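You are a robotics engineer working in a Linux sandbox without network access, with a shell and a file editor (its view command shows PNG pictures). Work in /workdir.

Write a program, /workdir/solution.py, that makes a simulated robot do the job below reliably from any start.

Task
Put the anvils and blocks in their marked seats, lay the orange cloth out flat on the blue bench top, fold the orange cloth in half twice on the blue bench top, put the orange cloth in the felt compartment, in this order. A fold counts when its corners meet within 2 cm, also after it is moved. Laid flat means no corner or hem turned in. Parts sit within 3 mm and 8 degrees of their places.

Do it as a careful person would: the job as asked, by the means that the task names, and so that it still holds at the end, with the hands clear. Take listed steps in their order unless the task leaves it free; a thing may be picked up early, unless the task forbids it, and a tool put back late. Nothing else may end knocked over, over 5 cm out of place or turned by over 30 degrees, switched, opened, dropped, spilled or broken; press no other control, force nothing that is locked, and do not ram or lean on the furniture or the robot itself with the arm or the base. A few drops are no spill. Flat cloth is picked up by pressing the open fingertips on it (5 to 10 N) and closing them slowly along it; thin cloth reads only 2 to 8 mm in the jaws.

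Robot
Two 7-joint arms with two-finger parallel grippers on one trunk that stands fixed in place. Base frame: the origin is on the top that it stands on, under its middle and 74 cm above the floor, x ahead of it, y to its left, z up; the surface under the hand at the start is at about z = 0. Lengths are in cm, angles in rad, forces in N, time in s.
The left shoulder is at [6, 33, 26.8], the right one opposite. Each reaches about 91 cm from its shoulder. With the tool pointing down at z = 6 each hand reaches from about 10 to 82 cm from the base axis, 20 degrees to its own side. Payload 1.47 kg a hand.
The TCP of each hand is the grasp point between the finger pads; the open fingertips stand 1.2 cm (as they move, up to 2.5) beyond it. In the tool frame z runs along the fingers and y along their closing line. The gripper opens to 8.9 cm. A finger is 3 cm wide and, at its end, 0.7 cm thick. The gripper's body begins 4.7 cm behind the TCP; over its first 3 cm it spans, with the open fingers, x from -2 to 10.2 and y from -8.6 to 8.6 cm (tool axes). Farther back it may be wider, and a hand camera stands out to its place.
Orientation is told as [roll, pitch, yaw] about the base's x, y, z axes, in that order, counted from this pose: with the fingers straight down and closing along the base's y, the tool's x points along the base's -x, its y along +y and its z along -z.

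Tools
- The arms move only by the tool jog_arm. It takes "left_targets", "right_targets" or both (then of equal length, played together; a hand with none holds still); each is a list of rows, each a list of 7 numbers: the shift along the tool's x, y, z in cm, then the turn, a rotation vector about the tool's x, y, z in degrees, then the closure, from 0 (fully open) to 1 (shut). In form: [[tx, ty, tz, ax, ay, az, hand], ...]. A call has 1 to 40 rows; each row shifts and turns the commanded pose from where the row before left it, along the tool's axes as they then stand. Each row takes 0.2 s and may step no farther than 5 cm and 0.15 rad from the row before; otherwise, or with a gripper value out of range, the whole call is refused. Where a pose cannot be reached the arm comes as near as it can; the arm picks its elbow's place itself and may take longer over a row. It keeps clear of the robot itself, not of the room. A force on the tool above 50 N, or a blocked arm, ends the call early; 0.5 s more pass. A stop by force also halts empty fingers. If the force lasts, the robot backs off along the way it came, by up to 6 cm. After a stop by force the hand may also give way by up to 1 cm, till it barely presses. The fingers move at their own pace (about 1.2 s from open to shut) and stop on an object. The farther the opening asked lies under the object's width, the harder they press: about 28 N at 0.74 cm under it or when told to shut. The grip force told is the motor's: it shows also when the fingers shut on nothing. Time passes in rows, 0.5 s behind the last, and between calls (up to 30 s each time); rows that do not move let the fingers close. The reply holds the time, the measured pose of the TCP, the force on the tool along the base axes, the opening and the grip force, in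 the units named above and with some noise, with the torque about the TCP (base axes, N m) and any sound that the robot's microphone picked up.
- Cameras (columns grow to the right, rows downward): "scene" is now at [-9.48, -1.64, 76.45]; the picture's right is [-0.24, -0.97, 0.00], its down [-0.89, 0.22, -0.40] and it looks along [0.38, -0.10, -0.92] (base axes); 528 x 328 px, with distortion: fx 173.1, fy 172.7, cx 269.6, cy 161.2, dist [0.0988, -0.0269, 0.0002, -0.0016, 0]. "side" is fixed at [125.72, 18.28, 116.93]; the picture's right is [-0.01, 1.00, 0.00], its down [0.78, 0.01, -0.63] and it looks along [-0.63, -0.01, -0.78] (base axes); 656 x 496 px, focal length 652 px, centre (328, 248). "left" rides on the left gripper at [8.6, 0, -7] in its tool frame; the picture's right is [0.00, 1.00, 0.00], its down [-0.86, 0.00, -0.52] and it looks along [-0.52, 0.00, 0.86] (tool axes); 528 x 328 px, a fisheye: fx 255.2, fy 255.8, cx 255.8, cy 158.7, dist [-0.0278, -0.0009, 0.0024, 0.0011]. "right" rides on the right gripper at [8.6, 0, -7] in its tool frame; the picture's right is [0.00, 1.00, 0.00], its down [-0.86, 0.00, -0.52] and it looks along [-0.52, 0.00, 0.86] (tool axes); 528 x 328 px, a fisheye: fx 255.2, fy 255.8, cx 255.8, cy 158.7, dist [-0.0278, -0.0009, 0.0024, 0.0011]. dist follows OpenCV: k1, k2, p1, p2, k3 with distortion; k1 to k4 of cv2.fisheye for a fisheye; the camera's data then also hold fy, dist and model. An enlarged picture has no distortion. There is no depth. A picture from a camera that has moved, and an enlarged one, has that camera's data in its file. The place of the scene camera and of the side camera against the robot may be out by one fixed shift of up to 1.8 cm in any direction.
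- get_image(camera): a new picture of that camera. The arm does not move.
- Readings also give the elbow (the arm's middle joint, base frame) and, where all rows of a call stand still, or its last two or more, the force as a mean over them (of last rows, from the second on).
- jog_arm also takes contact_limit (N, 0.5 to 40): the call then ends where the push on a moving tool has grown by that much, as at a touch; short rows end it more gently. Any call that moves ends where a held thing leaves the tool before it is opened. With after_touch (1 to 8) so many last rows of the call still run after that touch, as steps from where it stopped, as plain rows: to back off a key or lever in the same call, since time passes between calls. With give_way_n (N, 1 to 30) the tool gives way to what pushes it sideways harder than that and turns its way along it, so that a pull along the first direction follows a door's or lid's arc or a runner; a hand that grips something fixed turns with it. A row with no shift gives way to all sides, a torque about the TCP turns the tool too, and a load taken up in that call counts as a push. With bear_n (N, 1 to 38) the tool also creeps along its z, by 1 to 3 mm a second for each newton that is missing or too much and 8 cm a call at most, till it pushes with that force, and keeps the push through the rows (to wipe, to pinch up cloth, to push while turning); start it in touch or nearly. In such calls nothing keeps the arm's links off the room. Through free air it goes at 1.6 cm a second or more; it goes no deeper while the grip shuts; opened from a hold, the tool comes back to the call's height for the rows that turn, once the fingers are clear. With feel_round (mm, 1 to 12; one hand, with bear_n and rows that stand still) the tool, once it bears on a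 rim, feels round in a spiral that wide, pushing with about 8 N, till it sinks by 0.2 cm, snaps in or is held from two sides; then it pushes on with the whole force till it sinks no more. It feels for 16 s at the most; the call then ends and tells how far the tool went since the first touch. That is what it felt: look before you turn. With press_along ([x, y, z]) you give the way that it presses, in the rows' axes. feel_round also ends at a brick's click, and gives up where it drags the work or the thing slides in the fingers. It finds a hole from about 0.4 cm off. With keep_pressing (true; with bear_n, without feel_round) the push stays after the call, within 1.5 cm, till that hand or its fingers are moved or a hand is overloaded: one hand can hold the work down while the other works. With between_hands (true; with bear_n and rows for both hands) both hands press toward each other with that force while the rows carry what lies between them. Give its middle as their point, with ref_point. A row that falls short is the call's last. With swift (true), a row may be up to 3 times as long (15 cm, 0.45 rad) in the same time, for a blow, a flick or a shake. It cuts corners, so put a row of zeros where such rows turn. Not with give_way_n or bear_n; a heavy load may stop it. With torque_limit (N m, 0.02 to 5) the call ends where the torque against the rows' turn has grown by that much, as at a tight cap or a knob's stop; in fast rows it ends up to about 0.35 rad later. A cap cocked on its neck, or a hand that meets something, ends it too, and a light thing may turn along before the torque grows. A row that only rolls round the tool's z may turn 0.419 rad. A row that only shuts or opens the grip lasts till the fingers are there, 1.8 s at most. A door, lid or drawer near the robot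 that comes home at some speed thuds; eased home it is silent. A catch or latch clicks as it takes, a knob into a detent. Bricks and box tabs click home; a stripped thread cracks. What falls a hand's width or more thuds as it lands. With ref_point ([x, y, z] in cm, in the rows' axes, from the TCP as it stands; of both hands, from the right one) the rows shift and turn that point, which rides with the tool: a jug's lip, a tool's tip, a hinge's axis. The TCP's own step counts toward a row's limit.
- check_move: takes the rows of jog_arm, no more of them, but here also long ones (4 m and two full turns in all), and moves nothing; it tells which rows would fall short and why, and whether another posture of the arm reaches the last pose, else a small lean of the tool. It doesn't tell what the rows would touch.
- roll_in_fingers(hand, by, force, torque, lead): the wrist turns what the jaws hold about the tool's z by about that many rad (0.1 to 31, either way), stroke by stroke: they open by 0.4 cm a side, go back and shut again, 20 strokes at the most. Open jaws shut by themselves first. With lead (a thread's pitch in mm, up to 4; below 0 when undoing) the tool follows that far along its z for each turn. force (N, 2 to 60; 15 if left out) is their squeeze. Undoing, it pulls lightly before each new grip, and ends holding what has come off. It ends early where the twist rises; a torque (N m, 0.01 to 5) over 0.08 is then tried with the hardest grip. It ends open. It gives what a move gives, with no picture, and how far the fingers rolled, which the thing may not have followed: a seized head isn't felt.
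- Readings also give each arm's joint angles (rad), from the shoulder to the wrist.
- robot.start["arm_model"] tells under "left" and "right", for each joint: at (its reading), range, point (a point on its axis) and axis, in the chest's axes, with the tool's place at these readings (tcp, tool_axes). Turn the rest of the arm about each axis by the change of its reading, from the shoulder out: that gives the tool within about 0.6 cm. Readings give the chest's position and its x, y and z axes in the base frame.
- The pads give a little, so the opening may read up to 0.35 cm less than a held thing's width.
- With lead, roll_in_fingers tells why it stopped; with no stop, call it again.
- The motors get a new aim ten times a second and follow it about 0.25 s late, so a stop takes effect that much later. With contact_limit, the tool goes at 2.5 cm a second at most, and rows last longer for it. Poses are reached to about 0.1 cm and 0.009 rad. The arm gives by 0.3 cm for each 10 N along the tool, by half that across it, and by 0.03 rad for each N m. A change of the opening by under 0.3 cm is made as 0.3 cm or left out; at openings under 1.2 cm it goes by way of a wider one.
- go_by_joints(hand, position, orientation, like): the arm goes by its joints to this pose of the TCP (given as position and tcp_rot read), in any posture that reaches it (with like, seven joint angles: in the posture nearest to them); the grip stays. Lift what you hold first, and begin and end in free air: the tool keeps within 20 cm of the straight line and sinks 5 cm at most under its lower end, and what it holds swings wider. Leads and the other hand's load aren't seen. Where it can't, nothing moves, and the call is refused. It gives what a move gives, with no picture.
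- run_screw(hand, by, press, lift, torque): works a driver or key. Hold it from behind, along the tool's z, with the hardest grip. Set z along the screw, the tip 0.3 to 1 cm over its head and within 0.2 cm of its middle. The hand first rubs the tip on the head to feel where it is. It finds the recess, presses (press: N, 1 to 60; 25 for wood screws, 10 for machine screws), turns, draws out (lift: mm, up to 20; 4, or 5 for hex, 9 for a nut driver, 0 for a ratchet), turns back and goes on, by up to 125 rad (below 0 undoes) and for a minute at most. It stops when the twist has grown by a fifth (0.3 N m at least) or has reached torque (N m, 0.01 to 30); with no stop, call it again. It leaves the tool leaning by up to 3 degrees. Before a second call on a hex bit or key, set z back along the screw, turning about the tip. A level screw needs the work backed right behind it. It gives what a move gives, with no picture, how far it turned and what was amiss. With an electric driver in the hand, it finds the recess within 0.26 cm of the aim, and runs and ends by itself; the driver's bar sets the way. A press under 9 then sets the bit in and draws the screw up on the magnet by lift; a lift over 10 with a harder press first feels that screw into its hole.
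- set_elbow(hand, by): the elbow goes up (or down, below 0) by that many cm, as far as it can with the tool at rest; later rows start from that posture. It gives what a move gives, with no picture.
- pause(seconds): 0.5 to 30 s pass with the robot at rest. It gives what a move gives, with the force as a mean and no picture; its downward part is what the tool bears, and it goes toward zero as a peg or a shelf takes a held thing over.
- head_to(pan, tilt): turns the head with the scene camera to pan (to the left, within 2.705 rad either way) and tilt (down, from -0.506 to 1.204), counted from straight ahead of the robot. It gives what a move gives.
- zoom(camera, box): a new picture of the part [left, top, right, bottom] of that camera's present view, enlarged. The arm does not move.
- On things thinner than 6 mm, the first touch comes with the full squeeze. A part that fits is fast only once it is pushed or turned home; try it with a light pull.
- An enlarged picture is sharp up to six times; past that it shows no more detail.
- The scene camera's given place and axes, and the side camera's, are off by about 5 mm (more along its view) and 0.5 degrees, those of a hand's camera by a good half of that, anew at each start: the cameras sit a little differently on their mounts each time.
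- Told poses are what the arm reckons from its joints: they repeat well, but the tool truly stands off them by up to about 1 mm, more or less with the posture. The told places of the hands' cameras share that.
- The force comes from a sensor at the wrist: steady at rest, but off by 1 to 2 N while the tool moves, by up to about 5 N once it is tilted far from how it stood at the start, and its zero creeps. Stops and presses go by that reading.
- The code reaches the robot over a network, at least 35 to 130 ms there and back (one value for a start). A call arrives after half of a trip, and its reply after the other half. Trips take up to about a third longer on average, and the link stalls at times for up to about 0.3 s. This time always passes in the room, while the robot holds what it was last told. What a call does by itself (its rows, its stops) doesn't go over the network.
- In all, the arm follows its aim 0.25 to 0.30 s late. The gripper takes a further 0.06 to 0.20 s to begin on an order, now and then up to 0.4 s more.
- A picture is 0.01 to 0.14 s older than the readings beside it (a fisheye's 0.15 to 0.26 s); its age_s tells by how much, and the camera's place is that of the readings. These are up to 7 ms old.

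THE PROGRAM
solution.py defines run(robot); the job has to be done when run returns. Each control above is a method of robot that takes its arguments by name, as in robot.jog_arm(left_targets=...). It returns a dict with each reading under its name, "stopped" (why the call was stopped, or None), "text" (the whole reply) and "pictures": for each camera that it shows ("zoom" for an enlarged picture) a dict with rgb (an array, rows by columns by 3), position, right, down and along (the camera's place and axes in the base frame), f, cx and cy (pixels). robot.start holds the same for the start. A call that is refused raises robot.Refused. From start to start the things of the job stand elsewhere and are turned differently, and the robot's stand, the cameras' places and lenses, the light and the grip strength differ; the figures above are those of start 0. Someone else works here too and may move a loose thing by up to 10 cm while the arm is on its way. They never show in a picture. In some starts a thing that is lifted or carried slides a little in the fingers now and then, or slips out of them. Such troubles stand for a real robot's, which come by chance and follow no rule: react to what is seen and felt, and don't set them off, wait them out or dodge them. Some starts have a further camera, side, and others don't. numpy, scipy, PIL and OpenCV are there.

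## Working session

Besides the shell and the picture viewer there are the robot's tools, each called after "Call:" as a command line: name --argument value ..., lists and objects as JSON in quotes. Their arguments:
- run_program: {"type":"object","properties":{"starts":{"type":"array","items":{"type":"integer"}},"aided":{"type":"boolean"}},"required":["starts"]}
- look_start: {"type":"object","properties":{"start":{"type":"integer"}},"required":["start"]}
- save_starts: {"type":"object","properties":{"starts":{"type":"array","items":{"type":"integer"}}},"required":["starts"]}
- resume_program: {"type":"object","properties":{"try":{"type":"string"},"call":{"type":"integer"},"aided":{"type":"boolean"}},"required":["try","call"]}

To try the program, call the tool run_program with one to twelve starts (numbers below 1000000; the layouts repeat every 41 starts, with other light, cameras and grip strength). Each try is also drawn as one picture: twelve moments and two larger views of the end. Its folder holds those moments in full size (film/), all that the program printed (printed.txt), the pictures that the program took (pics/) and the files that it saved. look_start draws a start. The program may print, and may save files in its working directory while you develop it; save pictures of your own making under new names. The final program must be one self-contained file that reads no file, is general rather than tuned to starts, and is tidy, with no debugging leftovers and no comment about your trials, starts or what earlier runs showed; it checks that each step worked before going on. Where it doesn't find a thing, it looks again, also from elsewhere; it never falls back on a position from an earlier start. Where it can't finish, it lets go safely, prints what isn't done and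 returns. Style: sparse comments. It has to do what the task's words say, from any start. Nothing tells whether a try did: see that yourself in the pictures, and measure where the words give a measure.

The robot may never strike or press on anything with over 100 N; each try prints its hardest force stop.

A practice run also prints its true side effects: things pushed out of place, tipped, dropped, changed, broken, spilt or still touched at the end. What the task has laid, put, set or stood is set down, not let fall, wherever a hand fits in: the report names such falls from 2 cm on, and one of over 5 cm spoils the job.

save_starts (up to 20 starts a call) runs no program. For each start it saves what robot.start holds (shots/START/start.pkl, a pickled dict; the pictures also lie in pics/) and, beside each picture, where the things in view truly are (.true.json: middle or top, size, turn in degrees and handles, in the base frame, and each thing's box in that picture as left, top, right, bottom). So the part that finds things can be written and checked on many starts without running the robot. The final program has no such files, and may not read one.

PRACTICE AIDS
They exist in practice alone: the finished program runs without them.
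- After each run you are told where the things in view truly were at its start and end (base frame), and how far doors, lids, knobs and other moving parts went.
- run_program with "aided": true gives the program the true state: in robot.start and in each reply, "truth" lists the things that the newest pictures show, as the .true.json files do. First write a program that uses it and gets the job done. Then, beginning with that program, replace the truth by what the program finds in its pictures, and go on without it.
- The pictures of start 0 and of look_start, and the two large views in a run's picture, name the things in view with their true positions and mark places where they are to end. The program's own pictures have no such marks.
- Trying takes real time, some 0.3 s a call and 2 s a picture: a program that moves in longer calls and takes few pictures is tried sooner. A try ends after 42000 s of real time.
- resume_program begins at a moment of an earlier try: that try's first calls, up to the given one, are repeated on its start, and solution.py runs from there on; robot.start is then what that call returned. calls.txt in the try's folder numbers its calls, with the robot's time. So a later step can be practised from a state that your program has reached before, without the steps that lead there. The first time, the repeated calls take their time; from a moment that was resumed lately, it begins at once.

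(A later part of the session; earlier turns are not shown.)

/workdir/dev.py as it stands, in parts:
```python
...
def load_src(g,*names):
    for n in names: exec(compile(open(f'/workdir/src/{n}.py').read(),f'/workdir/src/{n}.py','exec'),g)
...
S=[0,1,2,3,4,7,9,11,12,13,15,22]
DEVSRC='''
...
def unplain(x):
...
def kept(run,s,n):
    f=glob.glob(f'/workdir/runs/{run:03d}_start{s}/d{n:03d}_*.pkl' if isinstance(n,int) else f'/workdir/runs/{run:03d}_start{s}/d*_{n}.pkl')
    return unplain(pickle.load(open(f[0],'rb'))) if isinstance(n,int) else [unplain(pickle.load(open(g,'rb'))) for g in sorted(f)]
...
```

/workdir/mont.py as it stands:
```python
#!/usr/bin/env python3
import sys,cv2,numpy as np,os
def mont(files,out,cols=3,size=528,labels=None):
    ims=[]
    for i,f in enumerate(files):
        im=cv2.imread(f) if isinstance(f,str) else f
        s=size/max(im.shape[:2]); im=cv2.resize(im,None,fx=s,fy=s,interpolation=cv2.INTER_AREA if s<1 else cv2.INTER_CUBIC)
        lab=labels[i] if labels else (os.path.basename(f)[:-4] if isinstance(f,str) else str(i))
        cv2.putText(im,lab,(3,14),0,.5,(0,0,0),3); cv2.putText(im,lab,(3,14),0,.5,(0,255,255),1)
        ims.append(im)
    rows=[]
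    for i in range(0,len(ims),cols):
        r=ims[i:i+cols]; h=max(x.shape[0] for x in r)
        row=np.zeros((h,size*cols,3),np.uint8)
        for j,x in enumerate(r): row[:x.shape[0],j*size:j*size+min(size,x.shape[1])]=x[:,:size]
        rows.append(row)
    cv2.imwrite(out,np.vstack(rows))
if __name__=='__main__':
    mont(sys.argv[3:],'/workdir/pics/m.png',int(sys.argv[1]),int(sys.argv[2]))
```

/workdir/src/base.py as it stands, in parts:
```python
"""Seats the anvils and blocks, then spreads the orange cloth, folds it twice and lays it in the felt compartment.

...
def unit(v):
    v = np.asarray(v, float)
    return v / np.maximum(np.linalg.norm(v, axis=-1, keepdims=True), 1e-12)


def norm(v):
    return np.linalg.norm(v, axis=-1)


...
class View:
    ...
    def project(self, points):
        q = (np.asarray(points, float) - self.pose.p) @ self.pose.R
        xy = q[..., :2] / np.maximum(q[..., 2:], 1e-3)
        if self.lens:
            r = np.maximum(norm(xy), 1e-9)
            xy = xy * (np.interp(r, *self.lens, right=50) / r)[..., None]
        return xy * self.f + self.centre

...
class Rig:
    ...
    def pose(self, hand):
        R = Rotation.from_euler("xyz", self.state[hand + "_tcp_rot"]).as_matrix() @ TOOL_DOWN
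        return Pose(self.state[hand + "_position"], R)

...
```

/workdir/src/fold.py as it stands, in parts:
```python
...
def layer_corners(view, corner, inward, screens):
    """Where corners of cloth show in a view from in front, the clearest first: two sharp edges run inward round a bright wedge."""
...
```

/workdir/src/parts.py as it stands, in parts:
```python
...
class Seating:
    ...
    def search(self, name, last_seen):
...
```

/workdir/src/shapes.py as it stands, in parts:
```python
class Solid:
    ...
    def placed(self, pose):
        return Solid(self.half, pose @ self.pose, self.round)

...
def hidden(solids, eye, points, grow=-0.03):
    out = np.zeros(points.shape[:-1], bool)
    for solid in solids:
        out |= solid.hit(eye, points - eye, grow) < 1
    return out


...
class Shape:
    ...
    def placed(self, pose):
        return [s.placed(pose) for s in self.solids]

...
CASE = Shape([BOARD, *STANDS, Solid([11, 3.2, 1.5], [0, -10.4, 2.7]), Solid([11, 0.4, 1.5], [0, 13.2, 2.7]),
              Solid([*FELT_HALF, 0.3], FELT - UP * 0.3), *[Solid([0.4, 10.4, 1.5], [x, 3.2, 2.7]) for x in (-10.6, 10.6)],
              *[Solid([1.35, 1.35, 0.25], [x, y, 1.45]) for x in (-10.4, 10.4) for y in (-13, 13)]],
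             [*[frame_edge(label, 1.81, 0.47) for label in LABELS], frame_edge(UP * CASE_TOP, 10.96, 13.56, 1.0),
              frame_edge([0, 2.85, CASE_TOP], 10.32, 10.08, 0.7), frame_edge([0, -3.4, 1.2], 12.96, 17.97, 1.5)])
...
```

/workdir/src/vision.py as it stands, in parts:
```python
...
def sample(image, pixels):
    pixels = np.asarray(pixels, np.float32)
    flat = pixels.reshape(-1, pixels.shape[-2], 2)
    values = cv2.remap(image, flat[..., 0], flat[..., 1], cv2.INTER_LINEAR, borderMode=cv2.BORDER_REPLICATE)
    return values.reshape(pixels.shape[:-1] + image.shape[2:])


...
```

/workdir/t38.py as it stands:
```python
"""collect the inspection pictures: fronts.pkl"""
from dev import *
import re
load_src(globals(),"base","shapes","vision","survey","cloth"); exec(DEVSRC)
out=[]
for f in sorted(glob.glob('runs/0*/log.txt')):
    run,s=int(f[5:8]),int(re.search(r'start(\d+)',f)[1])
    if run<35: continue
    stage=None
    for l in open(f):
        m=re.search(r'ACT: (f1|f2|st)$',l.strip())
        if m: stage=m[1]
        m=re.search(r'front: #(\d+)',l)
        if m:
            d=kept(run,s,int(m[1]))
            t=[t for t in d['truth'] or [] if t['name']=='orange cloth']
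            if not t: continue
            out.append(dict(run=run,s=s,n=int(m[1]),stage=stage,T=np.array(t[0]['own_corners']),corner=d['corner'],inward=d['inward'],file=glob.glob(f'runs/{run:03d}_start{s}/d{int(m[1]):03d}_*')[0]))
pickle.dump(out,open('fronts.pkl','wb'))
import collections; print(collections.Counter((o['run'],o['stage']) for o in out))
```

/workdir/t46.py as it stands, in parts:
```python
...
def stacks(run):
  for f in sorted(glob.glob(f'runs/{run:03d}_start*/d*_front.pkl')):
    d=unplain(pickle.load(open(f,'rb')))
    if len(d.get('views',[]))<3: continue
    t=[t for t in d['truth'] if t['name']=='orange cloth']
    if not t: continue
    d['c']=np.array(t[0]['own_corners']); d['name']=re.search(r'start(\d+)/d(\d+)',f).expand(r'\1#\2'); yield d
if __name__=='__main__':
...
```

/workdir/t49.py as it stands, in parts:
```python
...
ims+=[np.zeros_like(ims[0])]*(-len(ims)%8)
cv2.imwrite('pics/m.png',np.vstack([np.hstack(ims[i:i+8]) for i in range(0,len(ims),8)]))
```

```bash
cd /workdir; cat dev.py | head -60; cat > t52.py <<'E'
"""t52.py run start:n ... : the inspection views with detections and true corners"""
from dev import *
load_src(globals(),"base","shapes","vision","survey","cloth",'spread','fold'); exec(DEVSRC)
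def debug(*a): pass
run=int(sys.argv[1]); ims=[]
for a in sys.argv[2:]:
    s,n=a.split(':'); d=kept(run,int(s),int(n))
    T=[t for t in d['truth'] or [] if t['name']=='orange cloth']; T=np.array(T[0]['own_corners']) if T else np.zeros((0,3))
    for v in d['views']:
        im=v.rgb[...,::-1].copy()
        for p in T: cv2.circle(im,tuple(np.clip(v.project(p),-999,999).astype(int).tolist()),4,(255,255,255),-1)
        for k,p in enumerate(layer_corners(v,d['corner'],d['inward'],CASE.placed(d['case']))):
            q=tuple(v.project(p).astype(int).tolist()); cv2.circle(im,q,10,(0,255,0),2); cv2.putText(im,str(k),(q[0]+10,q[1]),0,.7,(0,255,0),2)
        cv2.putText(im,a,(4,24),0,.9,(0,255,255),2); ims.append(cv2.resize(im,(330,330),interpolation=cv2.INTER_AREA))
ims+=[np.zeros_like(ims[0])]*(-len(ims)%4)
cv2.imwrite('pics/m.png',np.vstack([np.hstack(ims[i:i+4]) for i in range(0,len(ims),4)]))
E
python t52.py 61 828:31 828:57 833:33 834:33 834:73 837:30 837:39 837:81; grep -E "front:" runs/061_start837/log.txt | tail -9 | cut -c1-170
```

```text
import pickle,glob,sys,time,numpy as np
np.set_printoptions(precision=3,suppress=True,linewidth=200)
from mont import mont
def load_src(g,*names):
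    for n in names: exec(compile(open(f'/workdir/src/{n}.py').read(),f'/workdir/src/{n}.py','exec'),g)
def data(s,run='006'):
    d=pickle.load(open(f'/workdir/runs/{run}_start{s}/data.pkl','rb'))
    d['T']={t['name']:t for t in d['truth']}
    return d
S=[0,1,2,3,4,7,9,11,12,13,15,22]
DEVSRC='''
def mkview(l,mount=Pose()):
    return View(l['pic'],mount,[x.placed(Pose(*l['tool'])) for x in gripper_solids(l.get('width',8.9))])
def draw(view,items,up=1,crop=None):
    im=cv2.resize(view.rgb[...,::-1],None,fx=up,fy=up,interpolation=cv2.INTER_CUBIC)
    for shape,pose in items:
        p=view.project(pose(shape.outline(pose.inv()(view.pose.p))[0])) if hasattr(shape,'outline') else view.project(pose(shape))
        for q in (p+.5)*up-.5:
            if np.all(np.abs(q)<1e4): cv2.circle(im,tuple(np.round(q*8).astype(int).tolist()),6,(0,0,255),-1,cv2.LINE_AA,3)
    if crop is not None:
        c=view.project(crop[0])*up; r=crop[1]*view.f[0]/norm(crop[0]-view.pose.p)*up
        im=cv2.getRectSubPix(im,(int(2*r),int(2*r)),tuple(map(float,c)))
    return im
'''
DEVSRC+='''
def unplain(x):
    if isinstance(x,dict):
        if x.get('kind')=='pose': return Pose(x['p'],x['R'])
        if x.get('kind')=='view':
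            v=View.__new__(View); v.rgb=x['rgb']; v.tone=None; v.told=unplain(x['told']); v.pose=unplain(x['pose']); v.f=x['f']; v.centre=x['centre']; v.lens=x['lens']
            v.size=np.array(v.rgb.shape[1::-1]); v.fingers=[Solid(h,unplain(p),r) for h,p,r in x['fingers']]; return v
        return {k:unplain(v) for k,v in x.items()}
    if isinstance(x,list): return [unplain(v) for v in x]
    return x
def kept(run,s,n):
    f=glob.glob(f'/workdir/runs/{run:03d}_start{s}/d{n:03d}_*.pkl' if isinstance(n,int) else f'/workdir/runs/{run:03d}_start{s}/d*_{n}.pkl')
    return unplain(pickle.load(open(f[0],'rb'))) if isinstance(n,int) else [unplain(pickle.load(open(g,'rb'))) for g in sorted(f)]
'''
[1308 4531] front: #84 right SPREAD 0.00 ('ERR', 2.42) ([[48.6, -6.8, 0.2], [18.4, -6.2, 0.9], [17.7, -6.5, 0.1], [47.9, -9.2, 0.1]], 1.9, 0.51)
[1392 4786] front: #90 left SPREAD 2.29 ('ERR', 2.73) ([[48.5, -6.6, 1.7], [18.4, -8.1, 1.4], [18.2, -8.4, 0.1], [49.5, -4.6, 0.1]], 1.8, 0.5)
[1392 4787] front: #91 right SPREAD 1.26 ('ERR', 2.73) ([[48.5, -6.6, 1.7], [18.4, -8.1, 1.4], [18.2, -8.4, 0.1], [49.5, -4.6, 0.1]], 1.8, 0.5)
[1415 4818] front: #92 left SPREAD 2.43 ('ERR', 2.71) ([[48.5, -6.9, 1.3], [18.4, -8.1, 1.4], [18.2, -8.4, 0.1], [49.6, -4.7, 0.1]], 1.6, 0.51)
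[1415 4818] front: #93 right SPREAD 1.14 ('ERR', 2.71) ([[48.5, -6.9, 1.3], [18.4, -8.1, 1.4], [18.2, -8.4, 0.1], [49.6, -4.7, 0.1]], 1.6, 0.51)
[1656 5616] front: #105 left SPREAD 0.53 ('ERR', 0.93) ([[46.9, -6.0, 0.4], [47.3, -5.7, 0.3], [16.3, -6.8, 0.1], [16.3, -5.8, 0.2]], 1.7, 0.49)
[1656 5616] front: #106 right SPREAD 0.90 ('ERR', 0.93) ([[46.9, -6.0, 0.4], [47.3, -5.7, 0.3], [16.3, -6.8, 0.1], [16.3, -5.8, 0.2]], 1.7, 0.49)
[1804 6224] front: #115 right SPREAD 0.79 ('ERR', 1.12) ([[29.4, 8.0, 0.1], [30.0, 7.6, 0.3], [29.8, 7.5, 0.1], [30.5, 7.6, 0.2]], 2.8, 0.26)
[1882 6433] front: #119 right SPREAD 1.09 ('ERR', 1.08) ([[6.9, -4.3, 1.9], [6.8, -3.3, 2.3], [7.3, -3.9, 1.9], [6.3, -4.0, 2.0]], 4.2, 0.26)
```

View /workdir/pics/m.png

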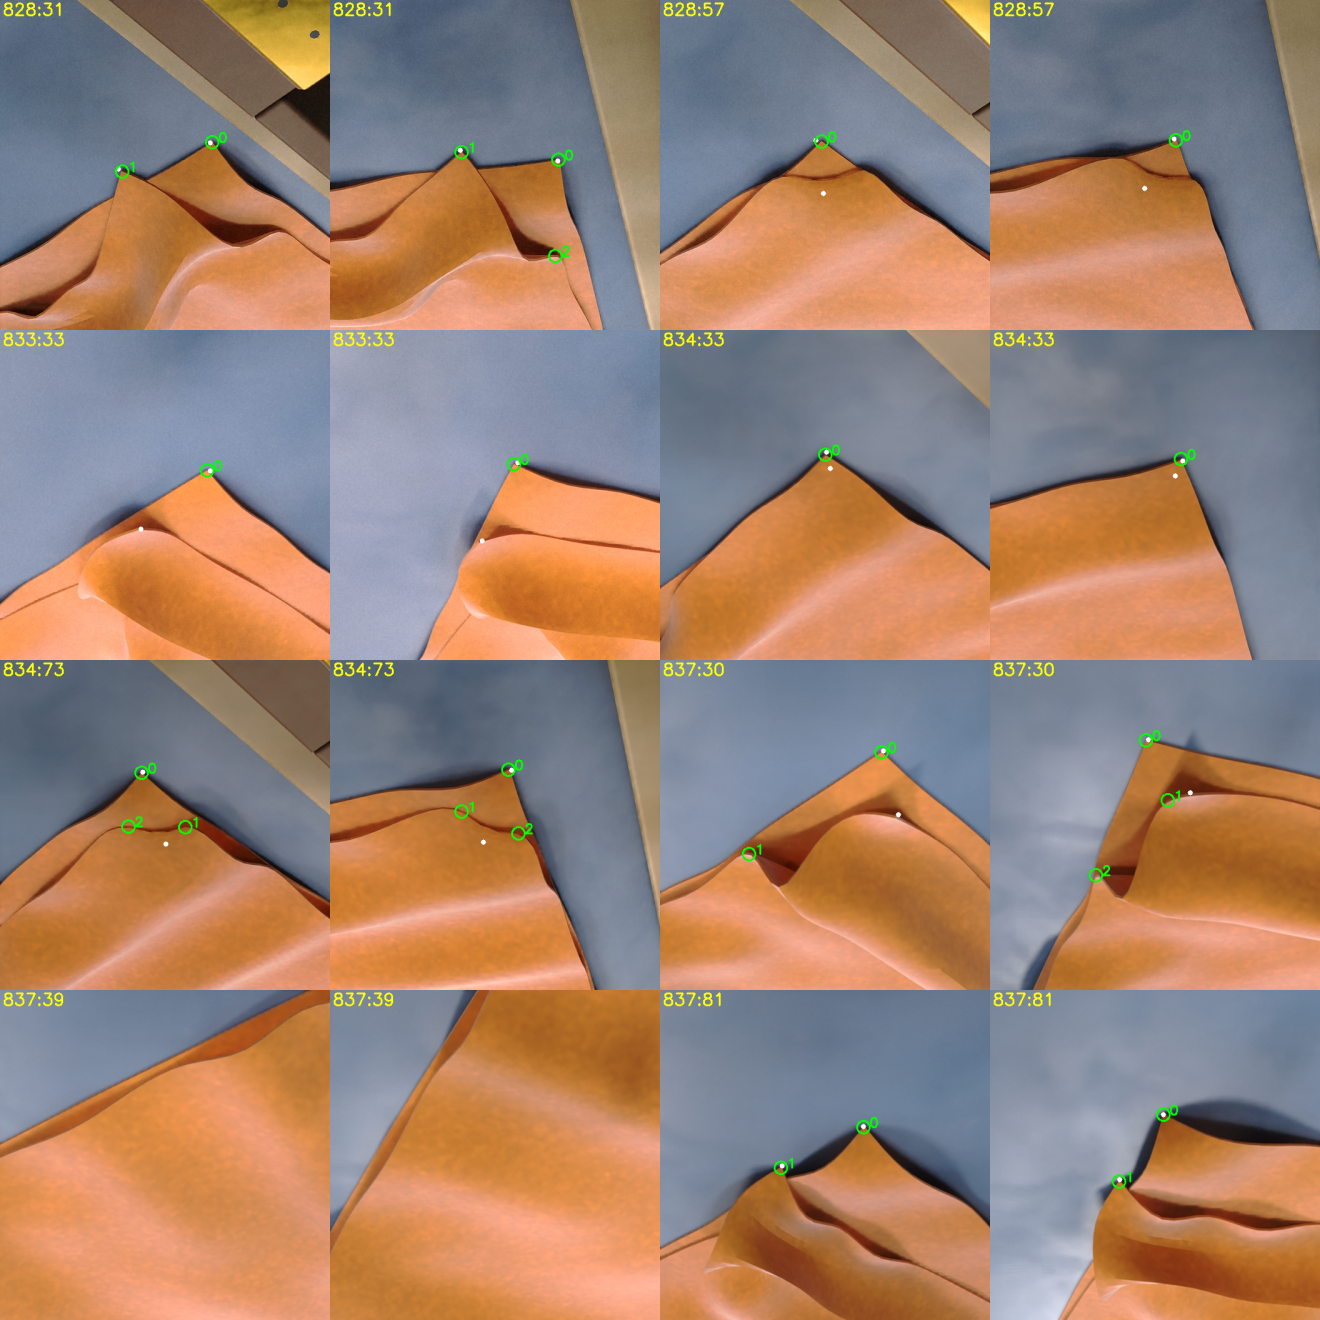

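```bash
cd /workdir; cat > t53.py <<'E'
import sys,glob,re,ast
import numpy as np
for run in sys.argv[1].split(','):
  for f in sorted(glob.glob(f'runs/{int(run):03d}_start*/log.txt')):
    L=[l.split('] ',1)[1].strip() for l in open(f) if '] ' in l]
    s=re.search(r'start(\d+)',f)[1]
    for i,l in enumerate(L):
        if l=='ACT: f1':
            j=next((k for k in range(i+1,len(L)) if L[k].startswith(('front','TROUBLE','CRASH'))),None)
            if j is None or not L[j].startswith('front'): continue
            seg=L[i:j]
            downs=[re.findall(r"'(?:left|right)': \(\(\[([^\]]*)\]\), \(\[([^\]]*)\]",t) for t in seg if t.startswith('down')]
            idle=[ast.literal_eval(re.sub(r'np.float64\(([^)]*)\)',r'\1',t[t.rindex('} ')+2:])) for t in seg if t.startswith('down')]
            fz=[[round(float(a.split(',')[2])-z,1) for (a,b),z in zip(d,zz)] for d,zz in zip(downs,idle)]
            closed=[re.sub(r'np.float64','',t[8:]) for t in seg if t.startswith('closed')]
            pinched=[t[9:] for t in seg if t.startswith('pinched')]
            c=np.array(ast.literal_eval(re.search(r'\((\[\[[^(]*\]\]), ',L[j])[1]))
            l_,r_=c[c[:,0]>32],c[c[:,0]<=32]
            e=[round(float(np.linalg.norm(q[0]-q[1])),1) if len(q)==2 else -1 for q in (l_,r_)]
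            corners=[re.findall(r'-?\d+\.\d+',t)[3:7] for t in seg if t.startswith('corner')][-2:]
            print(run,s,'L/R',e,'fz',fz,closed[-1],pinched[-1],len(closed))
E
python t53.py 61,60; grep -A32 "ACT: f1" runs/061_start837/log.txt | sed -n 35,70p | cut -c1-230
```

```text
61 821 L/R [0.3, 0.6] fz [[2.2, 2.4], [3.7, 3.5]] 4.10 [(0.48, 6.4), (0.24, 5.7)] [0.2, 0.24] [0.01, 0.01] 1
61 828 L/R [0.4, 2.7] fz [[3.1, 4.0], [3.7, 5.4]] 4.10 [(0.2, 5.8), (0.65, 6.6)] [0.2, 0.2] [0.0, 0.0] 1
61 828 L/R [0.3, 2.0] fz [[4.2, 3.2], [3.7, 4.0]] 4.10 [(0.65, 8.0), (0.2, 6.5)] [0.2, 0.2] [0.0, 0.01] 1
61 830 L/R [1.3, 0.7] fz [[2.5, 3.9], [3.6, 3.8]] 4.10 [(0.23, 7.0), (0.21, 6.2)] [0.23, 0.21] [0.0, 0.01] 1
61 833 L/R [2.6, 0.9] fz [[3.2, 3.8], [4.4, 5.1]] 4.10 [(0.55, 5.6), (0.44, 7.6)] [0.2, 0.2] [0.01, 0.0] 1
61 833 L/R [0.3, 0.8] fz [[3.1, 2.4], [3.5, 4.9]] 4.10 [(0.48, 5.8), (0.55, 7.9)] [0.2, 0.2] [0.0, 0.0] 1
61 833 L/R [0.8, 0.6] fz [[2.5, 3.4], [4.1, 3.7]] 4.10 [(0.44, 6.4), (0.44, 8.3)] [0.2, 0.2] [0.0, 0.0] 1
61 833 L/R [0.5, 0.6] fz [[2.6, 2.7], [4.7, 6.3]] 4.10 [(0.53, 5.8), (0.59, 8.9)] [0.2, 0.2] [0.01, 0.01] 1
61 834 L/R [3.1, 0.6] fz [[4.2, 5.0], [7.8, 5.6]] 4.10 [(0.53, 8.0), (0.19, 6.6)] [0.19, 0.19] [0.01, 0.01] 1
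61 834 L/R [1.3, 0.2] fz [[3.0, 5.1], [4.6, 4.7]] 4.10 [(0.19, 6.3), (0.19, 8.2)] [0.19, 0.19] [0.01, 0.01] 1
61 834 L/R [0.6, 2.7] fz [[2.9, 4.4], [3.9, 7.1]] 4.10 [(0.49, 6.7), (0.61, 7.2)] [0.19, 0.19] [0.0, 0.0] 1
61 834 L/R [0.2, 0.6] fz [[3.2, 4.2], [3.6, 5.1]] 4.10 [(0.23, 7.4), (0.19, 7.4)] [0.23, 0.19] [0.01, 0.0] 1
61 837 L/R [1.6, 1.3] fz [[5.5, 3.5], [5.8, 4.4]] 4.10 [(0.2, 7.0), (0.52, 6.9)] [0.2, 0.2] [0.01, 0.0] 1
61 837 L/R [0.9, 0.1] fz [[2.2, 3.4], [5.2, 4.1]] 4.10 [(0.2, 7.5), (0.2, 7.4)] [0.2, 0.2] [0.0, 0.0] 1
61 837 L/R [0.7, 0.9] fz [[2.7, 3.2], [4.4, 4.7]] 4.10 [(0.2, 6.5), (0.48, 7.7)] [0.2, 0.2] [0.01, 0.0] 1
61 837 L/R [2.7, 1.3] fz [[2.5, 3.8], [4.4, 3.7]] 4.10 [(0.2, 7.0), (0.52, 7.0)] [0.2, 0.2] [0.01, 0.01] 1
61 837 L/R [2.7, 1.3] fz [[3.7, 4.3], [4.6, 4.7]] 4.10 [(0.2, 6.2), (0.48, 6.6)] [0.2, 0.2] [0.01, 0.0] 1
61 837 L/R [0.5, 1.0] fz [[3.1, 2.7], [4.8, 4.2]] 4.10 [(0.2, 4.9), (0.2, 7.5)] [0.2, 0.2] [0.0, 0.0] 1
61 838 L/R [1.3, 0.2] fz [[2.3, 3.5], [4.8, 2.9]] 4.10 [(0.2, 6.5), (0.2, 7.1)] [0.2, 0.2] [0.0, 0.01] 1
61 839 L/R [0.4, 0.8] fz [[1.6, 2.8], [5.3, 3.3]] 4.10 [(0.19, 4.4), (0.24, 7.5)] [0.19, 0.24] [0.0, 0.0] 1
61 844 L/R [0.6, 0.3] fz [[3.9, 3.0], [4.6, 3.7]] 4.10 [(0.23, 7.3), (0.2, 6.3)] [0.23, 0.2] [0.0, 0.01] 1
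61 845 L/R [0.6, 0.5] fz [[3.7, 3.2], [5.3, 4.3]] 4.10 [(0.4, 5.8), (0.22, 7.2)] [0.22, 0.22] [0.0, 0.0] 1
61 847 L/R [0.3, 0.5] fz [[3.2, 3.5], [3.5, 4.4]] 4.10 [(0.2, 5.9), (0.2, 7.6)] [0.2, 0.2] [0.01, 0.01] 1
60 539 L/R [0.8, 0.7] fz [[4.6, 3.6], [5.4, 3.4]] 4.10 [(0.2, 6.1), (0.2, 6.9)] [0.2, 0.2] [0.0, 0.0] 1
60 546 L/R [0.7, 0.9] fz [[3.3, 4.7], [5.1, 4.7]] 4.10 [(0.2, 5.2), (0.45, 7.5)] [0.2, 0.2] [0.0, 0.0] 1
60 553 L/R [0.5, 0.7] fz [[2.4, 3.5], [3.4, 5.2]] 4.10 [(0.45, 6.8), (0.21, 5.7)] [0.21, 0.21] [0.0, 0.01] 1
60 580 L/R [0.5, 0.4] fz [[3.9, 2.8], [5.4, 3.4]] 4.10 [(0.48, 5.8), (0.48, 9.1)] [0.19, 0.19] [0.0, 0.01] 1
60 594 L/R [1.1, 0.6] fz [[2.6, 3.8], [4.4, 4.2]] 4.10 [(0.2, 5.8), (0.2, 7.1)] [0.2, 0.2] [0.0, 0.0] 1
60 594 L/R [0.6, 0.5] fz [[3.1, 3.3], [6.0, 4.2]] 4.10 [(0.49, 6.1), (0.2, 7.0)] [0.2, 0.2] [0.0, 0.0] 1
60 596 L/R [0.5, 0.5] fz [[2.9, 2.7], [4.2, 2.3]] 4.10 [(0.21, 6.4), (0.21, 7.9)] [0.21, 0.21] [0.0, 0.0] 1
60 621 L/R [0.2, 0.2] fz [[5.1, 3.3], [4.9, 4.7]] 4.10 [(0.53, 7.7), (0.19, 7.3)] [0.19, 0.19] [0.0, 0.01] 1
60 621 L/R [0.5, 0.7] fz [[4.6, 3.0], [5.7, 4.4]] 4.10 [(0.43, 6.6), (0.19, 7.7)] [0.19, 0.19] [0.0, 0.0] 1
60 628 L/R [0.6, 0.7] fz [[3.2, 1.7], [3.8, 1.6]] 4.10 [(0.2, 5.7), (0.2, 6.4)] [0.2, 0.2] [0.01, 0.0] 1
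60 635 L/R [0.6, 0.8] fz [[2.7, 3.6], [4.9, 5.2]] 4.10 [(0.19, 6.2), (0.19, 7.1)] [0.19, 0.19] [0.0, 0.0] 1
60 637 L/R [0.4, 0.2] fz [[1.8, 3.9], [4.5, 4.0]] 4.10 [(0.52, 6.4), (0.56, 6.8)] [0.2, 0.2] [0.0, 0.01] 1
60 637 L/R [1.2, 0.4] fz [[2.9, 3.6], [3.2, 3.4]] 4.10 [(0.2, 6.0), (0.2, 7.5)] [0.2, 0.2] [0.0, 0.01] 1
60 678 L/R [0.7, 0.4] fz [[3.5, 2.7], [5.4, 3.9]] 4.10 [(0.2, 6.9), (0.2, 7.1)] [0.2, 0.2] [0.01, 0.0] 1
[436 1550] ACT: f1
[443 1563] jog: {'left': ([69.17, 23.49,  2.6 ]), 'right': ([49.63,  3.91,  2.51])}  
[443 1563] down: {'left': (([-0.6,  0.7,  2.3]), ([-0.09,  0.05, -0.  ])), 'right': (([0.2, 0.1, 3.6]), ([ 0.03, -0.05, -0.01]))} [np.float64(0.1), np.float64(0.2)]
[446 1583] jog: {'left': ([67.97, 24.77,  2.65]), 'right': ([48.44,  5.43,  2.57])}  
[446 1583] closed: 4.10 [(0.2, 7.5), (0.2, 7.4)]
[447 1594] jog: {'left': ([67.73, 25.01,  3.82]), 'right': ([48.18,  5.41,  3.74])}  
[447 1594] pinched: [0.2, 0.2] [0.0, 0.0]
[450 1622] jog: {'left': ([80.03, 11.87, 32.06]), 'right': ([61.93, -7.98, 32.46])}  
[456 1666] jog: {'left': ([50.68, 41.04, 14.4 ]), 'right': ([31.09, 21.46, 14.45])}  
[456 1668] corner: #37 left [48.48 -5.55 -0.  ] 0.54 0.48 0.29 0.25 ([[16.8, 13.1, 11.0], [17.2, -5.8, 0.1], [48.4, -5.6, 0.1], [48.0, 12.6, 11.1]], 13.5, 0.65)
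[456 1671] corner: #38 right [17.05 -5.81 -0.  ] 0.80 0.04 0.38 0.15 ([[16.8, 13.1, 11.0], [17.2, -5.8, 0.1], [48.4, -5.6, 0.1], [48.0, 12.6, 11.1]], 13.5, 0.65)
[456 1671] square: 0.52 0.09
[460 1707] jog: {'left': ([61.78, 30.08,  4.5 ]), 'right': ([42.38, 10.52,  4.59])}  
[462 1725] jog: {'left': ([61.51, 30.46,  2.73]), 'right': ([42.19, 11.05,  2.62])}  
[462 1725] down: {'left': (([0.1, 0. , 4.9]), ([-0.08,  0.05,  0.  ])), 'right': (([ 0.5, -0.6,  4.4]), ([-0.01, -0.09,  0.01]))} [np.float64(-0.3), np.float64(0.3)]
[465 1756] jog: {'left': ([62.83, 29.07,  6.11]), 'right': ([43.53,  9.42,  6.03])}  
[470 1778] jog: {'left': ([68.34, 28.79,  8.15]), 'right': ([43.91,  3.95,  8.16])}  
[473 1783] jog: {'left': ([68.15, 27.48,  8.1 ]), 'right': ([45.05,  4.26,  8.03])}  
[473 1785] spreads: []
[473 1785] front: #39 left SPREAD inf ('ERR', 0.89) ([[18.2, -5.6, 0.2], [18.3, -5.6, 0.1], [48.9, -11.7, 0.1], [48.7, -12.0, 0.9]], 1.5, 0.51)
[473 1785] spreads: [0. 0.]
[473 1785] front: #40 right SPREAD 0.00 ('ERR', 0.89) ([[18.2, -5.6, 0.2], [18.3, -5.6, 0.1], [48.9, -11.7, 0.1], [48.7, -12.0, 0.9]], 1.5, 0.51)
[479 1792] jog: {'left': ([45.91, 26.65, 38.04]), 'right': ([ 43.94, -12.2 ,  21.04])}  
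[479 1793] ACT: i [47.77 -4.84  0.22]
[485 1806] jog: {'left': ([65.05, 29.  ,  2.72])}  
[485 1806] down: {'left': (([-0.3,  0.1,  1.5]), ([-0.07,  0.02, -0.01]))} [np.float64(-0.2)]
[487 1819] jog: {'left': ([64.95, 29.04,  7.4 ])}  
[493 1825] jog: {'left': ([68.38, 28.63,  8.15]), 'right': ([43.86,  3.96,  8.05])}  
[496 1829] jog: {'left': ([68.06, 27.54,  8.14]), 'right': ([44.99,  4.23,  8.1 ])}  
[496 1831] spreads: []
[496 1831] front: #41 left SPREAD inf ('ERR', 0.94) ([[18.2, -5.6, 0.2], [18.3, -5.6, 0.1], [49.1, -11.7, 0.1], [48.7, -12.1, 0.9]], 1.5, 0.51)
[496 1832] spreads: [0. 0.]
[496 1832] front: #42 right SPREAD 0.00 ('ERR', 0.94) ([[18.2, -5.6, 0.2], [18.3, -5.6, 0.1], [49.1, -11.7, 0.1], [48.7, -12.1, 0.9]], 1.5, 0.51)
--
[665 2647] ACT: f1
[672 2655] jog: {'left': ([68.78, 22.26,  2.5 ]), 'right': ([49.35,  3.84,  2.52])}  
```

```bash
cd /workdir; python t38.py | cut -c1-600; cat > t54.py <<'E'
"""t54.py : cache of rectified views and chevrons of all inspections (runs >= 43)"""
import os; os.environ['OMP_NUM_THREADS']=os.environ['OPENBLAS_NUM_THREADS']='1'
from dev import *
load_src(globals(),"base","shapes","vision","survey","cloth",'spread','fold'); exec(DEVSRC); exec(open('det.py').read())
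cv2.setNumThreads(1)
def debug(*a): pass
F=[o for o in pickle.load(open('fronts.pkl','rb')) if o['run']>=43]
def one(o):
    d=unplain(pickle.load(open(o['file'],'rb'))); out=[]
    for k,v in enumerate(d.get('views',[d['view']])):
        found,strength,places,lines,cloth,tone=layer_corners(v,d['corner'],d['inward'],CASE.placed(d['case']))
        ok=~hidden(CASE.placed(d['case']),v.pose.p,found,0)&((found-d['corner'])@d['inward']>-3)
        T=o['T'][norm(o['T']-d['corner'])<10]
        out.append(dict(o,T=T,k=k,found=found[ok],strength=strength[ok],places=np.float32(places),lines=np.float16(lines),cloth=cloth,eye=v.pose.p,rgb=np.uint8(sample(v.rgb,v.project(places))),tone=np.float32(tone)))
    return out
from multiprocessing import Pool
with Pool(2) as p: R=sum(p.map(one,F),[])
pickle.dump(R,open('det.pkl','wb')); print(len(R))
E
time python t54.py
```

```text
Counter({(37, 'f1'): 92, (37, 'f2'): 80, (43, 'f1'): 58, (61, 'f1'): 58, (48, 'f1'): 50, (49, 'f1'): 50, (46, 'f1'): 48, (60, 'f1'): 28, (35, 'f1'): 26, (46, 'f2'): 26, (36, 'f1'): 22, (49, 'f2'): 20, (61, 'f2'): 18, (48, 'f2'): 17, (35, 'f2'): 16, (61, 'st'): 15, (48, 'st'): 13, (49, 'st'): 13, (60, 'f2'): 12, (60, 'st'): 11, (37, 'st'): 7, (46, 'st'): 7, (43, 'f2'): 6, (43, 'st'): 4, (35, 'st'): 3, (38, 'f2'): 1, (39, 'f2'): 1, (41, 'f2'): 1, (42, 'f2'): 1, (42, 'st'): 1, (47, 'f2'): 1})
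709
real	2m30.263s
user	4m27.766s
sys	0m4.835s
```

```bash
cd /workdir; grep -E "front:" runs/061_start847/log.txt | tail -2 | cut -c1-170;  python t52.py 61 828:69 828:70 833:64 833:65
```

```text
[598 2615] front: #45 right SPREAD 1.87 ('ERR', 1.87) ([[7.9, -4.2, 1.9], [6.5, -4.2, 3.2], [6.1, -4.4, 2.4], [7.4, -4.1, 2.3]], 5.2, 0.25)
[620 2662] front: #46 right SPREAD 1.81 ('ERR', 1.93) ([[7.9, -4.2, 1.9], [6.6, -4.3, 3.0], [6.0, -4.4, 2.4], [7.4, -4.1, 2.3]], 5.2, 0.25)
```

View /workdir/pics/m.png

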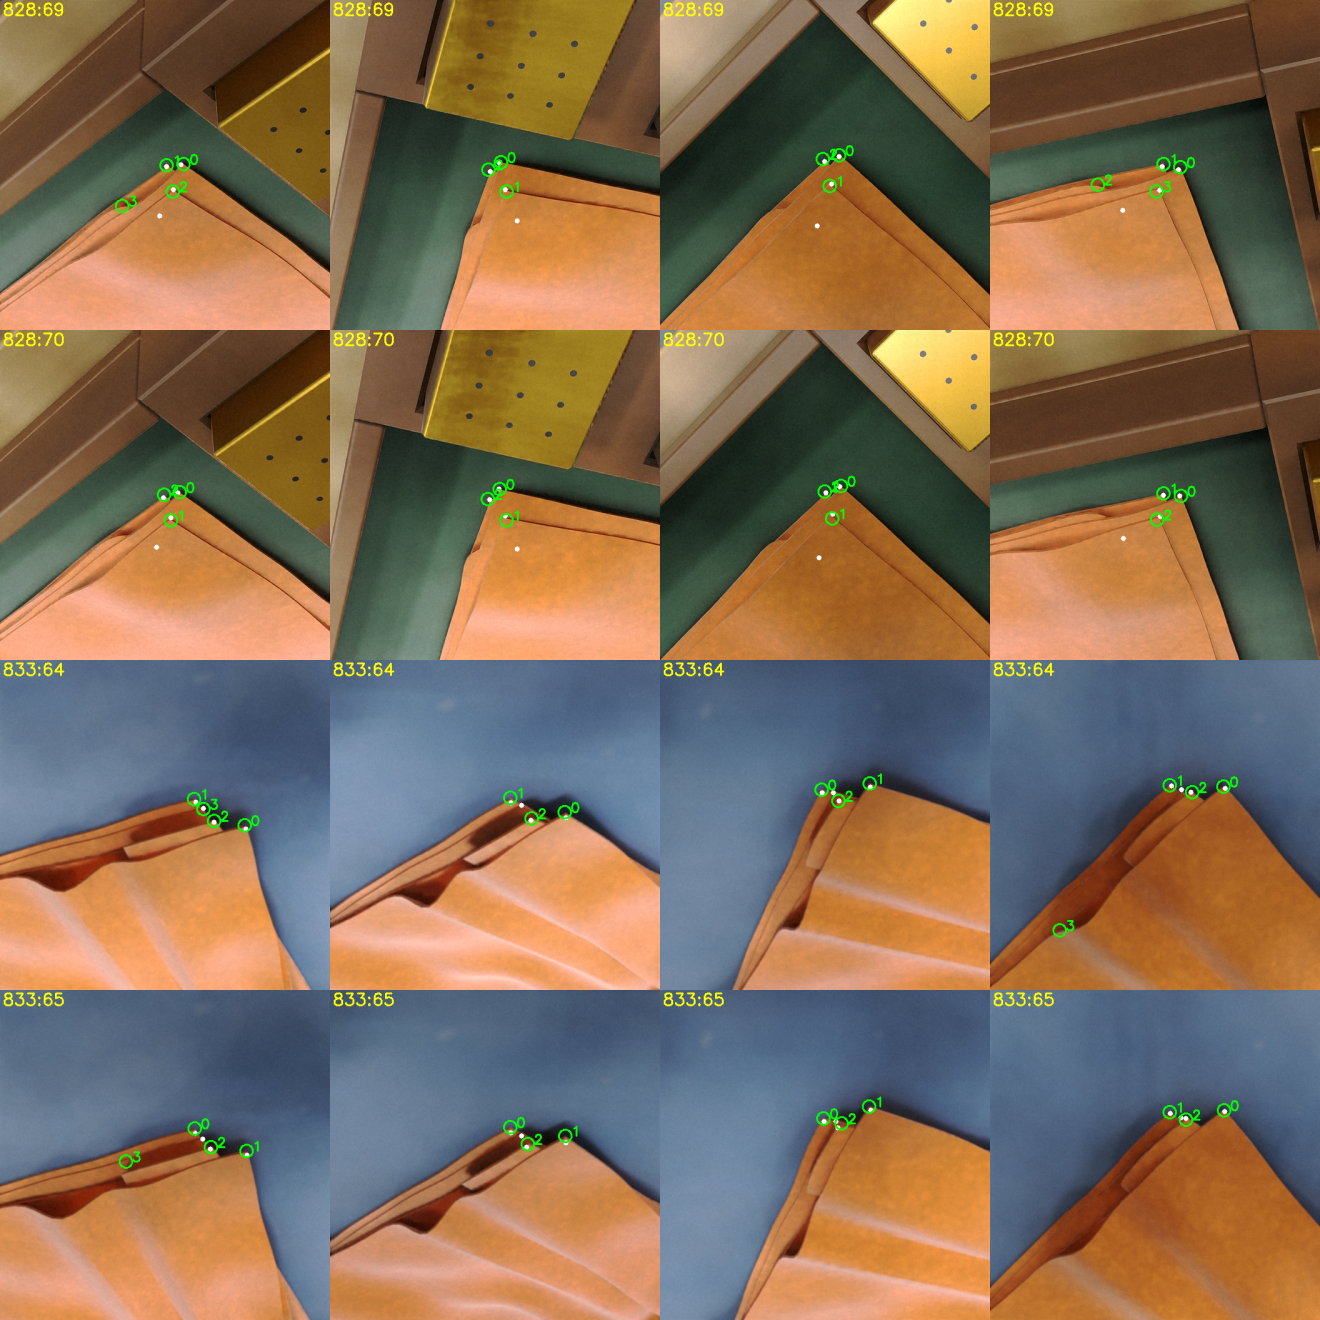

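```bash
cd /workdir; cat > t55.py <<'E'
from dev import *
load_src(globals(),"base","shapes","vision")
R=pickle.load(open('det.pkl','rb'))
A=[]
for r in R:
    if not len(r['found']) or not len(r['T']): continue
    n=2 if r['stage']=='f1' else 4
    d=norm(r['corner']-r['eye']); C=unit(r['found']-r['eye'])*d; T=unit(r['T']-r['eye'])*d
    for k in range(1,min(n,len(C))):
        A.append((norm(C[k]-C[0]),r['strength'][k],norm(T-C[k]).min()<0.45,n))
A=np.array(A,float)
for n in (2,4):
  for lo,hi in ((0,1.2),(1.2,1.87),(1.87,2.5),(2.5,3.2),(3.2,9)):
    m=(A[:,0]>=lo)&(A[:,0]<hi)&(A[:,3]==n)
    print(n,lo,hi,'true',np.histogram(A[m&(A[:,2]==1),1],[.3,.45,.5,.55,.6,.65,.7,.8,1.1])[0],'false',np.histogram(A[m&(A[:,2]==0),1],[.3,.45,.5,.55,.6,.65,.7,.8,1.1])[0])
# top layer check
out=[]
for r in R:
    if r['stage']!='f1' or len(r['T'])!=2: continue
    C=r['found'][r['strength']>.55][:2]
    if not len(C): continue
    P0=r['places'][0,0]; B=np.array([r['places'][0,1]-P0,r['places'][1,0]-P0])
    inner=C[(C@r['inward']).argmax()]; q=B@(inner-P0)/.0016
    s=np.arange(0.6,3.2,.04); pix=q+s[:,None]/.04*np.array([1,1])/2**.5
    L=sample(np.float32(r['lines']),pix[None])[0]*(pix.max(1)<208)
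    d=norm(r['corner']-r['eye']); S=unit(C-r['eye'])*d
    out.append((round(norm(r['T'][0]-r['T'][1]),2),round(norm(S[:,None]-S).max(),2),round(L.max(),2),round(s[L.argmax()],2),r['run'],r['s'],r['n'],r['k']))
print(len(out),np.histogram([o[2] for o in out],np.arange(0,1.1,.1))[0])
for o in sorted(out):
    if (o[2]>.4 or o[0]>1.85) and o[1]<1.87: print(*o,end=' | ')
E
python t55.py
```

```text
2 0 1.2 true [  3   2   3   3   2   4  19 173] false [3 0 1 0 0 1 3 0]
2 1.2 1.87 true [ 2  1  0  1  0  0  0 11] false [10  1  1  0  1  0  4  7]
2 1.87 2.5 true [ 0  0  1  0  0  1  0 10] false [1 0 0 1 0 1 1 7]
2 2.5 3.2 true [0 1 0 0 0 0 0 5] false [3 0 0 0 0 0 1 0]
2 3.2 9 true [1 0 0 0 0 0 0 3] false [4 0 0 0 0 0 0 4]
4 0 1.2 true [ 24  10  15  29  18  26  68 250] false [7 0 0 1 0 0 0 0]
4 1.2 1.87 true [15  2  9  7  8 12 26 81] false [13  2  1  0  1  1  2  2]
4 1.87 2.5 true [ 4  3  3  2  2  1  2 13] false [13  6  3  4  3  4  2  1]
4 2.5 3.2 true [ 2  0  0  0  0  0  2 14] false [11  3  2  0  0  4  1  2]
4 3.2 9 true [0 0 0 0 0 0 0 4] false [29  2  3  1  1  3  4  4]
374 [ 23 262  40   5   1   5   6   2   9  21]
0.32 0.0 0.6 0.6 48 389 100 0 | 0.61 0.62 0.99 0.76 46 218 60 0 | 0.62 0.58 1.0 0.96 61 834 74 1 | 0.62 0.59 0.99 1.0 61 834 72 1 | 0.62 0.63 1.0 0.88 61 834 72 0 | 0.62 0.63 1.0 0.88 61 834 74 0 | 0.63 0.67 0.67 0.6 61 833 114 1 | 0.63 0.7 0.96 0.6 61 833 114 0 | 0.66 0.58 0.65 0.6 48 341 45 0 | 0.73 0.64 0.62 0.6 43 44 26 0 | 0.88 0.0 0.8 1.48 60 546 20 1 | 0.95 0.0 0.84 0.92 43 143 90 0 | 0.99 0.87 0.99 1.0 49 505 83 0 | 1.02 0.0 0.63 1.16 46 177 16 0 | 1.09 0.0 0.88 0.96 48 350 60 0 | 1.1 0.0 0.5 1.44 61 837 84 1 | 1.1 0.0 0.72 1.56 61 837 84 0 | 1.12 0.0 0.83 1.28 43 145 109 0 | 1.21 0.0 0.81 1.64 60 637 72 0 | 1.21 0.0 0.82 1.64 60 637 72 1 | 1.24 0.0 0.79 0.72 46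 218 26 0 | 1.24 1.28 1.0 1.0 43 102 58 0 | 1.24 1.34 0.99 0.72 43 129 22 0 | 1.28 0.0 0.51 1.88 61 834 45 0 | 1.28 0.0 0.99 1.64 61 837 82 1 | 1.28 0.0 0.99 1.76 61 837 82 0 | 1.31 0.0 0.86 1.72 48 300 83 0 | 1.36 0.0 0.53 1.72 61 838 32 0 | 1.36 0.0 0.59 1.44 61 837 93 1 | 1.4 1.33 1.0 1.56 49 464 36 0 | 1.4 1.36 1.0 1.56 49 464 34 0 | 1.99 0.82 0.17 1.68 46 259 50 0 | 2.01 0.0 0.82 1.48 61 828 57 1 | 2.01 0.0 0.84 1.48 61 828 57 0 | 2.21 1.39 0.17 2.56 49 471 35 0 | 2.29 1.32 0.16 2.16 49 471 33 0 | 2.32 1.36 0.11 1.76 43 129 83 0 | 2.41 1.4 0.1 1.92 43 129 81 0 | 2.53 0.0 0.06 1.32 61 833 33 1 | 2.53 0.0 0.06 2.6 61 833 33 0 | 2.65 1.72 0.17 2.8 61 834 75 0 | 2.65 1.75 0.19 2.72 61 834 75 1 | 2.71 1.77 0.2 2.2 61 837 92 1 | 2.73 1.58 0.1 1.32 61 837 90 1 | 2.77 1.71 0.15 2.76 61 834 73 1 | 3.11 1.34 0.08 2.2 61 834 32 0 | 3.11 1.47 0.1 0.64 61 834 32 1 | 4.28 0.0 0.95 3.16 49 464 37 0 | 4.33 0.0 0.96 3.16 49 464 35 0 | 
```

```bash
cd /workdir; cat > t56.py <<'E'
from dev import *
load_src(globals(),"base","shapes","vision")
R=pickle.load(open('det.pkl','rb'))
Q=dict(far=.08,extra=.3,l1=1.3,l4=1.87,rng=4.2,th=.5,few=1)
for a in sys.argv[1:]: k,v=a.split('='); Q[k]=eval(v)
G={}
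for r in R:
    if len(r['T'])<2: continue
    n=2 if r['stage']=='f1' else 4
    C=r['found']; d=norm(r['corner']-r['eye']); see=lambda P:unit(P-r['eye'])*d
    if len(C): C=C[r['strength']>.55+Q['far']*(norm(see(C)-see(C[0]))-2).clip(0)][:n]
    r['e0']=r['e1']=np.nan
    if len(C):
        P0=r['places'][0,0]; B=np.array([r['places'][0,1]-P0,r['places'][1,0]-P0])
        inner=C[(C@r['inward']).argmax()]; q=B@(inner-P0)/.0016
        s=np.arange(0.6,Q['rng'],.04); pix=q+s[:,None]/.04*np.array([1,1])/2**.5
        L=sample(np.float32(r['lines']),pix[None])[0]*(pix.max(1)<208)
        S=see(C); r['e0']=r['e1']=norm(S[:,None]-S).max()
        if L.max()>Q['th'] and (len(C)<n or not Q['few']):
            S=see(np.vstack([C,inner+r['inward']*(s[L.argmax()]+Q['extra'])])); r['e1']=norm(S[:,None]-S).max()
    G.setdefault((r['run'],r['s'],r['n']),[]).append(r)
for n,lim in ((2,Q['l1']),(4,Q['l4'])):
    rows=[]
    for key,g in G.items():
        if (g[0]['stage']=='f1')!=(n==2): continue
        T=g[0]['T']; rows.append((norm(T[:,None]-T).max(),np.nanmax([r['e0'] for r in g]+[-1]),np.nanmax([r['e1'] for r in g]+[-1]),len(g),*key))
    A=np.array(sorted(rows)); A[:,1:3][A[:,1:3]<0]=9
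    for name,m in (('all',A[:,3]>0),('multi',A[:,3]>1)):
        good,bad=m&(A[:,0]<1.8),m&(A[:,0]>1.95)
        print(n,name,'good',good.sum(),'rejected',(A[good,1]>lim).sum(),(A[good,2]>lim).sum(),' bad',bad.sum(),'accepted',(A[bad,1]<=lim).sum(),(A[bad,2]<=lim).sum())
    np.set_printoptions(precision=2)
    print(A[(A[:,0]>1.8)&(A[:,2]<=lim)&((A[:,3]>1)|(n==2))])
    if n==4: print(A[(A[:,3]>1)&((A[:,2]!=A[:,1])|(A[:,2]>lim))])
E
python t56.py
```

```text
2 all good 256 rejected 15 22  bad 34 accepted 5 1
2 multi good 75 rejected 5 11  bad 11 accepted 2 0
[[  1.99   0.82   0.82   1.    46.   259.    50.  ]]
4 all good 81 rejected 3 12  bad 60 accepted 18 17
4 multi good 42 rejected 0 5  bad 10 accepted 2 2
[[  1.81   1.71   1.71   4.    60.   594.    48.  ]
 [  2.28   0.94   0.94   4.    61.   828.    70.  ]
 [  2.8    0.71   0.71   4.    61.   828.    65.  ]]
[[  0.89   0.89   1.37   4.    60.   594.    81.  ]
 [  1.05   0.87   1.37   4.    61.   834.   108.  ]
 [  1.08   1.09   2.09   4.    61.   837.   119.  ]
 [  1.24   1.24   1.32   4.    61.   821.    40.  ]
 [  1.27   1.37   1.87   4.    60.   621.    35.  ]
 [  1.33   1.27   1.74   4.    60.   580.    38.  ]
 [  1.34   0.86   1.32   4.    61.   834.   104.  ]
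 [  1.37   1.18   1.59   4.    60.   539.    46.  ]
 [  1.39   1.46   1.5    4.    60.   546.    38.  ]
 [  1.54   1.49   2.05   4.    60.   553.    50.  ]
 [  1.57   1.61   2.46   4.    61.   830.    48.  ]
 [  1.59   1.6    2.02   4.    60.   621.    48.  ]
 [  1.66   1.69   1.76   4.    61.   837.    64.  ]
 [  1.66   1.67   2.13   4.    60.   628.    38.  ]
 [  1.87   1.87   1.91   4.    61.   847.    45.  ]
 [  1.91   1.89   2.59   4.    60.   539.    57.  ]
 [  1.93   1.81   1.99   4.    61.   847.    46.  ]
 [  2.12   2.09   2.39   4.    60.   539.    56.  ]
 [  2.28   2.29   2.29   4.    61.   828.    69.  ]
 [  2.4    2.04   2.73   4.    60.   553.    61.  ]
 [  2.52   2.02   2.77   4.    60.   553.    60.  ]
 [  2.73   2.01   2.01   4.    61.   834.    83.  ]
 [  2.83   2.1    2.1    4.    61.   834.    82.  ]
 [  3.07   3.07   3.07   4.    60.   596.    53.  ]
 [  3.1    3.07   3.17   4.    60.   596.    54.  ]]
```

```bash
cd /workdir; python t56.py extra=0 l1=1.3 | head -40;  python t56.py extra=0 l1=1.2 | head -2; python t56.py extra=0.15 l1=1.3 | grep good
```

```text
2 all good 256 rejected 15 17  bad 34 accepted 5 2
2 multi good 75 rejected 5 7  bad 11 accepted 2 1
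[[  1.99   0.82   0.82   1.    46.   259.    50.  ]
 [  2.01   0.     1.17   2.    61.   828.    57.  ]]
4 all good 81 rejected 3 9  bad 60 accepted 18 17
4 multi good 42 rejected 0 3  bad 10 accepted 2 2
[[  1.81   1.71   1.71   4.    60.   594.    48.  ]
 [  1.93   1.81   1.81   4.    61.   847.    46.  ]
 [  2.28   0.94   0.94   4.    61.   828.    70.  ]
 [  2.8    0.71   0.71   4.    61.   828.    65.  ]]
[[  0.89   0.89   1.18   4.    60.   594.    81.  ]
 [  1.05   0.87   1.18   4.    61.   834.   108.  ]
 [  1.08   1.09   1.88   4.    61.   837.   119.  ]
 [  1.27   1.37   1.67   4.    60.   621.    35.  ]
 [  1.33   1.27   1.57   4.    60.   580.    38.  ]
 [  1.34   0.86   1.11   4.    61.   834.   104.  ]
 [  1.37   1.18   1.45   4.    60.   539.    46.  ]
 [  1.54   1.49   1.87   4.    60.   553.    50.  ]
 [  1.57   1.61   2.25   4.    61.   830.    48.  ]
 [  1.59   1.6    1.81   4.    60.   621.    48.  ]
 [  1.66   1.67   1.97   4.    60.   628.    38.  ]
 [  1.87   1.87   1.87   4.    61.   847.    45.  ]
 [  1.91   1.89   2.37   4.    60.   539.    57.  ]
 [  2.12   2.09   2.21   4.    60.   539.    56.  ]
 [  2.28   2.29   2.29   4.    61.   828.    69.  ]
 [  2.4    2.04   2.53   4.    60.   553.    61.  ]
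 [  2.52   2.02   2.57   4.    60.   553.    60.  ]
 [  2.73   2.01   2.01   4.    61.   834.    83.  ]
 [  2.83   2.1    2.1    4.    61.   834.    82.  ]
 [  3.07   3.07   3.07   4.    60.   596.    53.  ]
 [  3.1    3.07   3.07   4.    60.   596.    54.  ]]
2 all good 256 rejected 18 23  bad 34 accepted 5 2
2 multi good 75 rejected 7 11  bad 11 accepted 2 1
2 all good 256 rejected 15 20  bad 34 accepted 5 2
2 multi good 75 rejected 5 9  bad 11 accepted 2 1
4 all good 81 rejected 3 11  bad 60 accepted 18 17
4 multi good 42 rejected 0 5  bad 10 accepted 2 2
```

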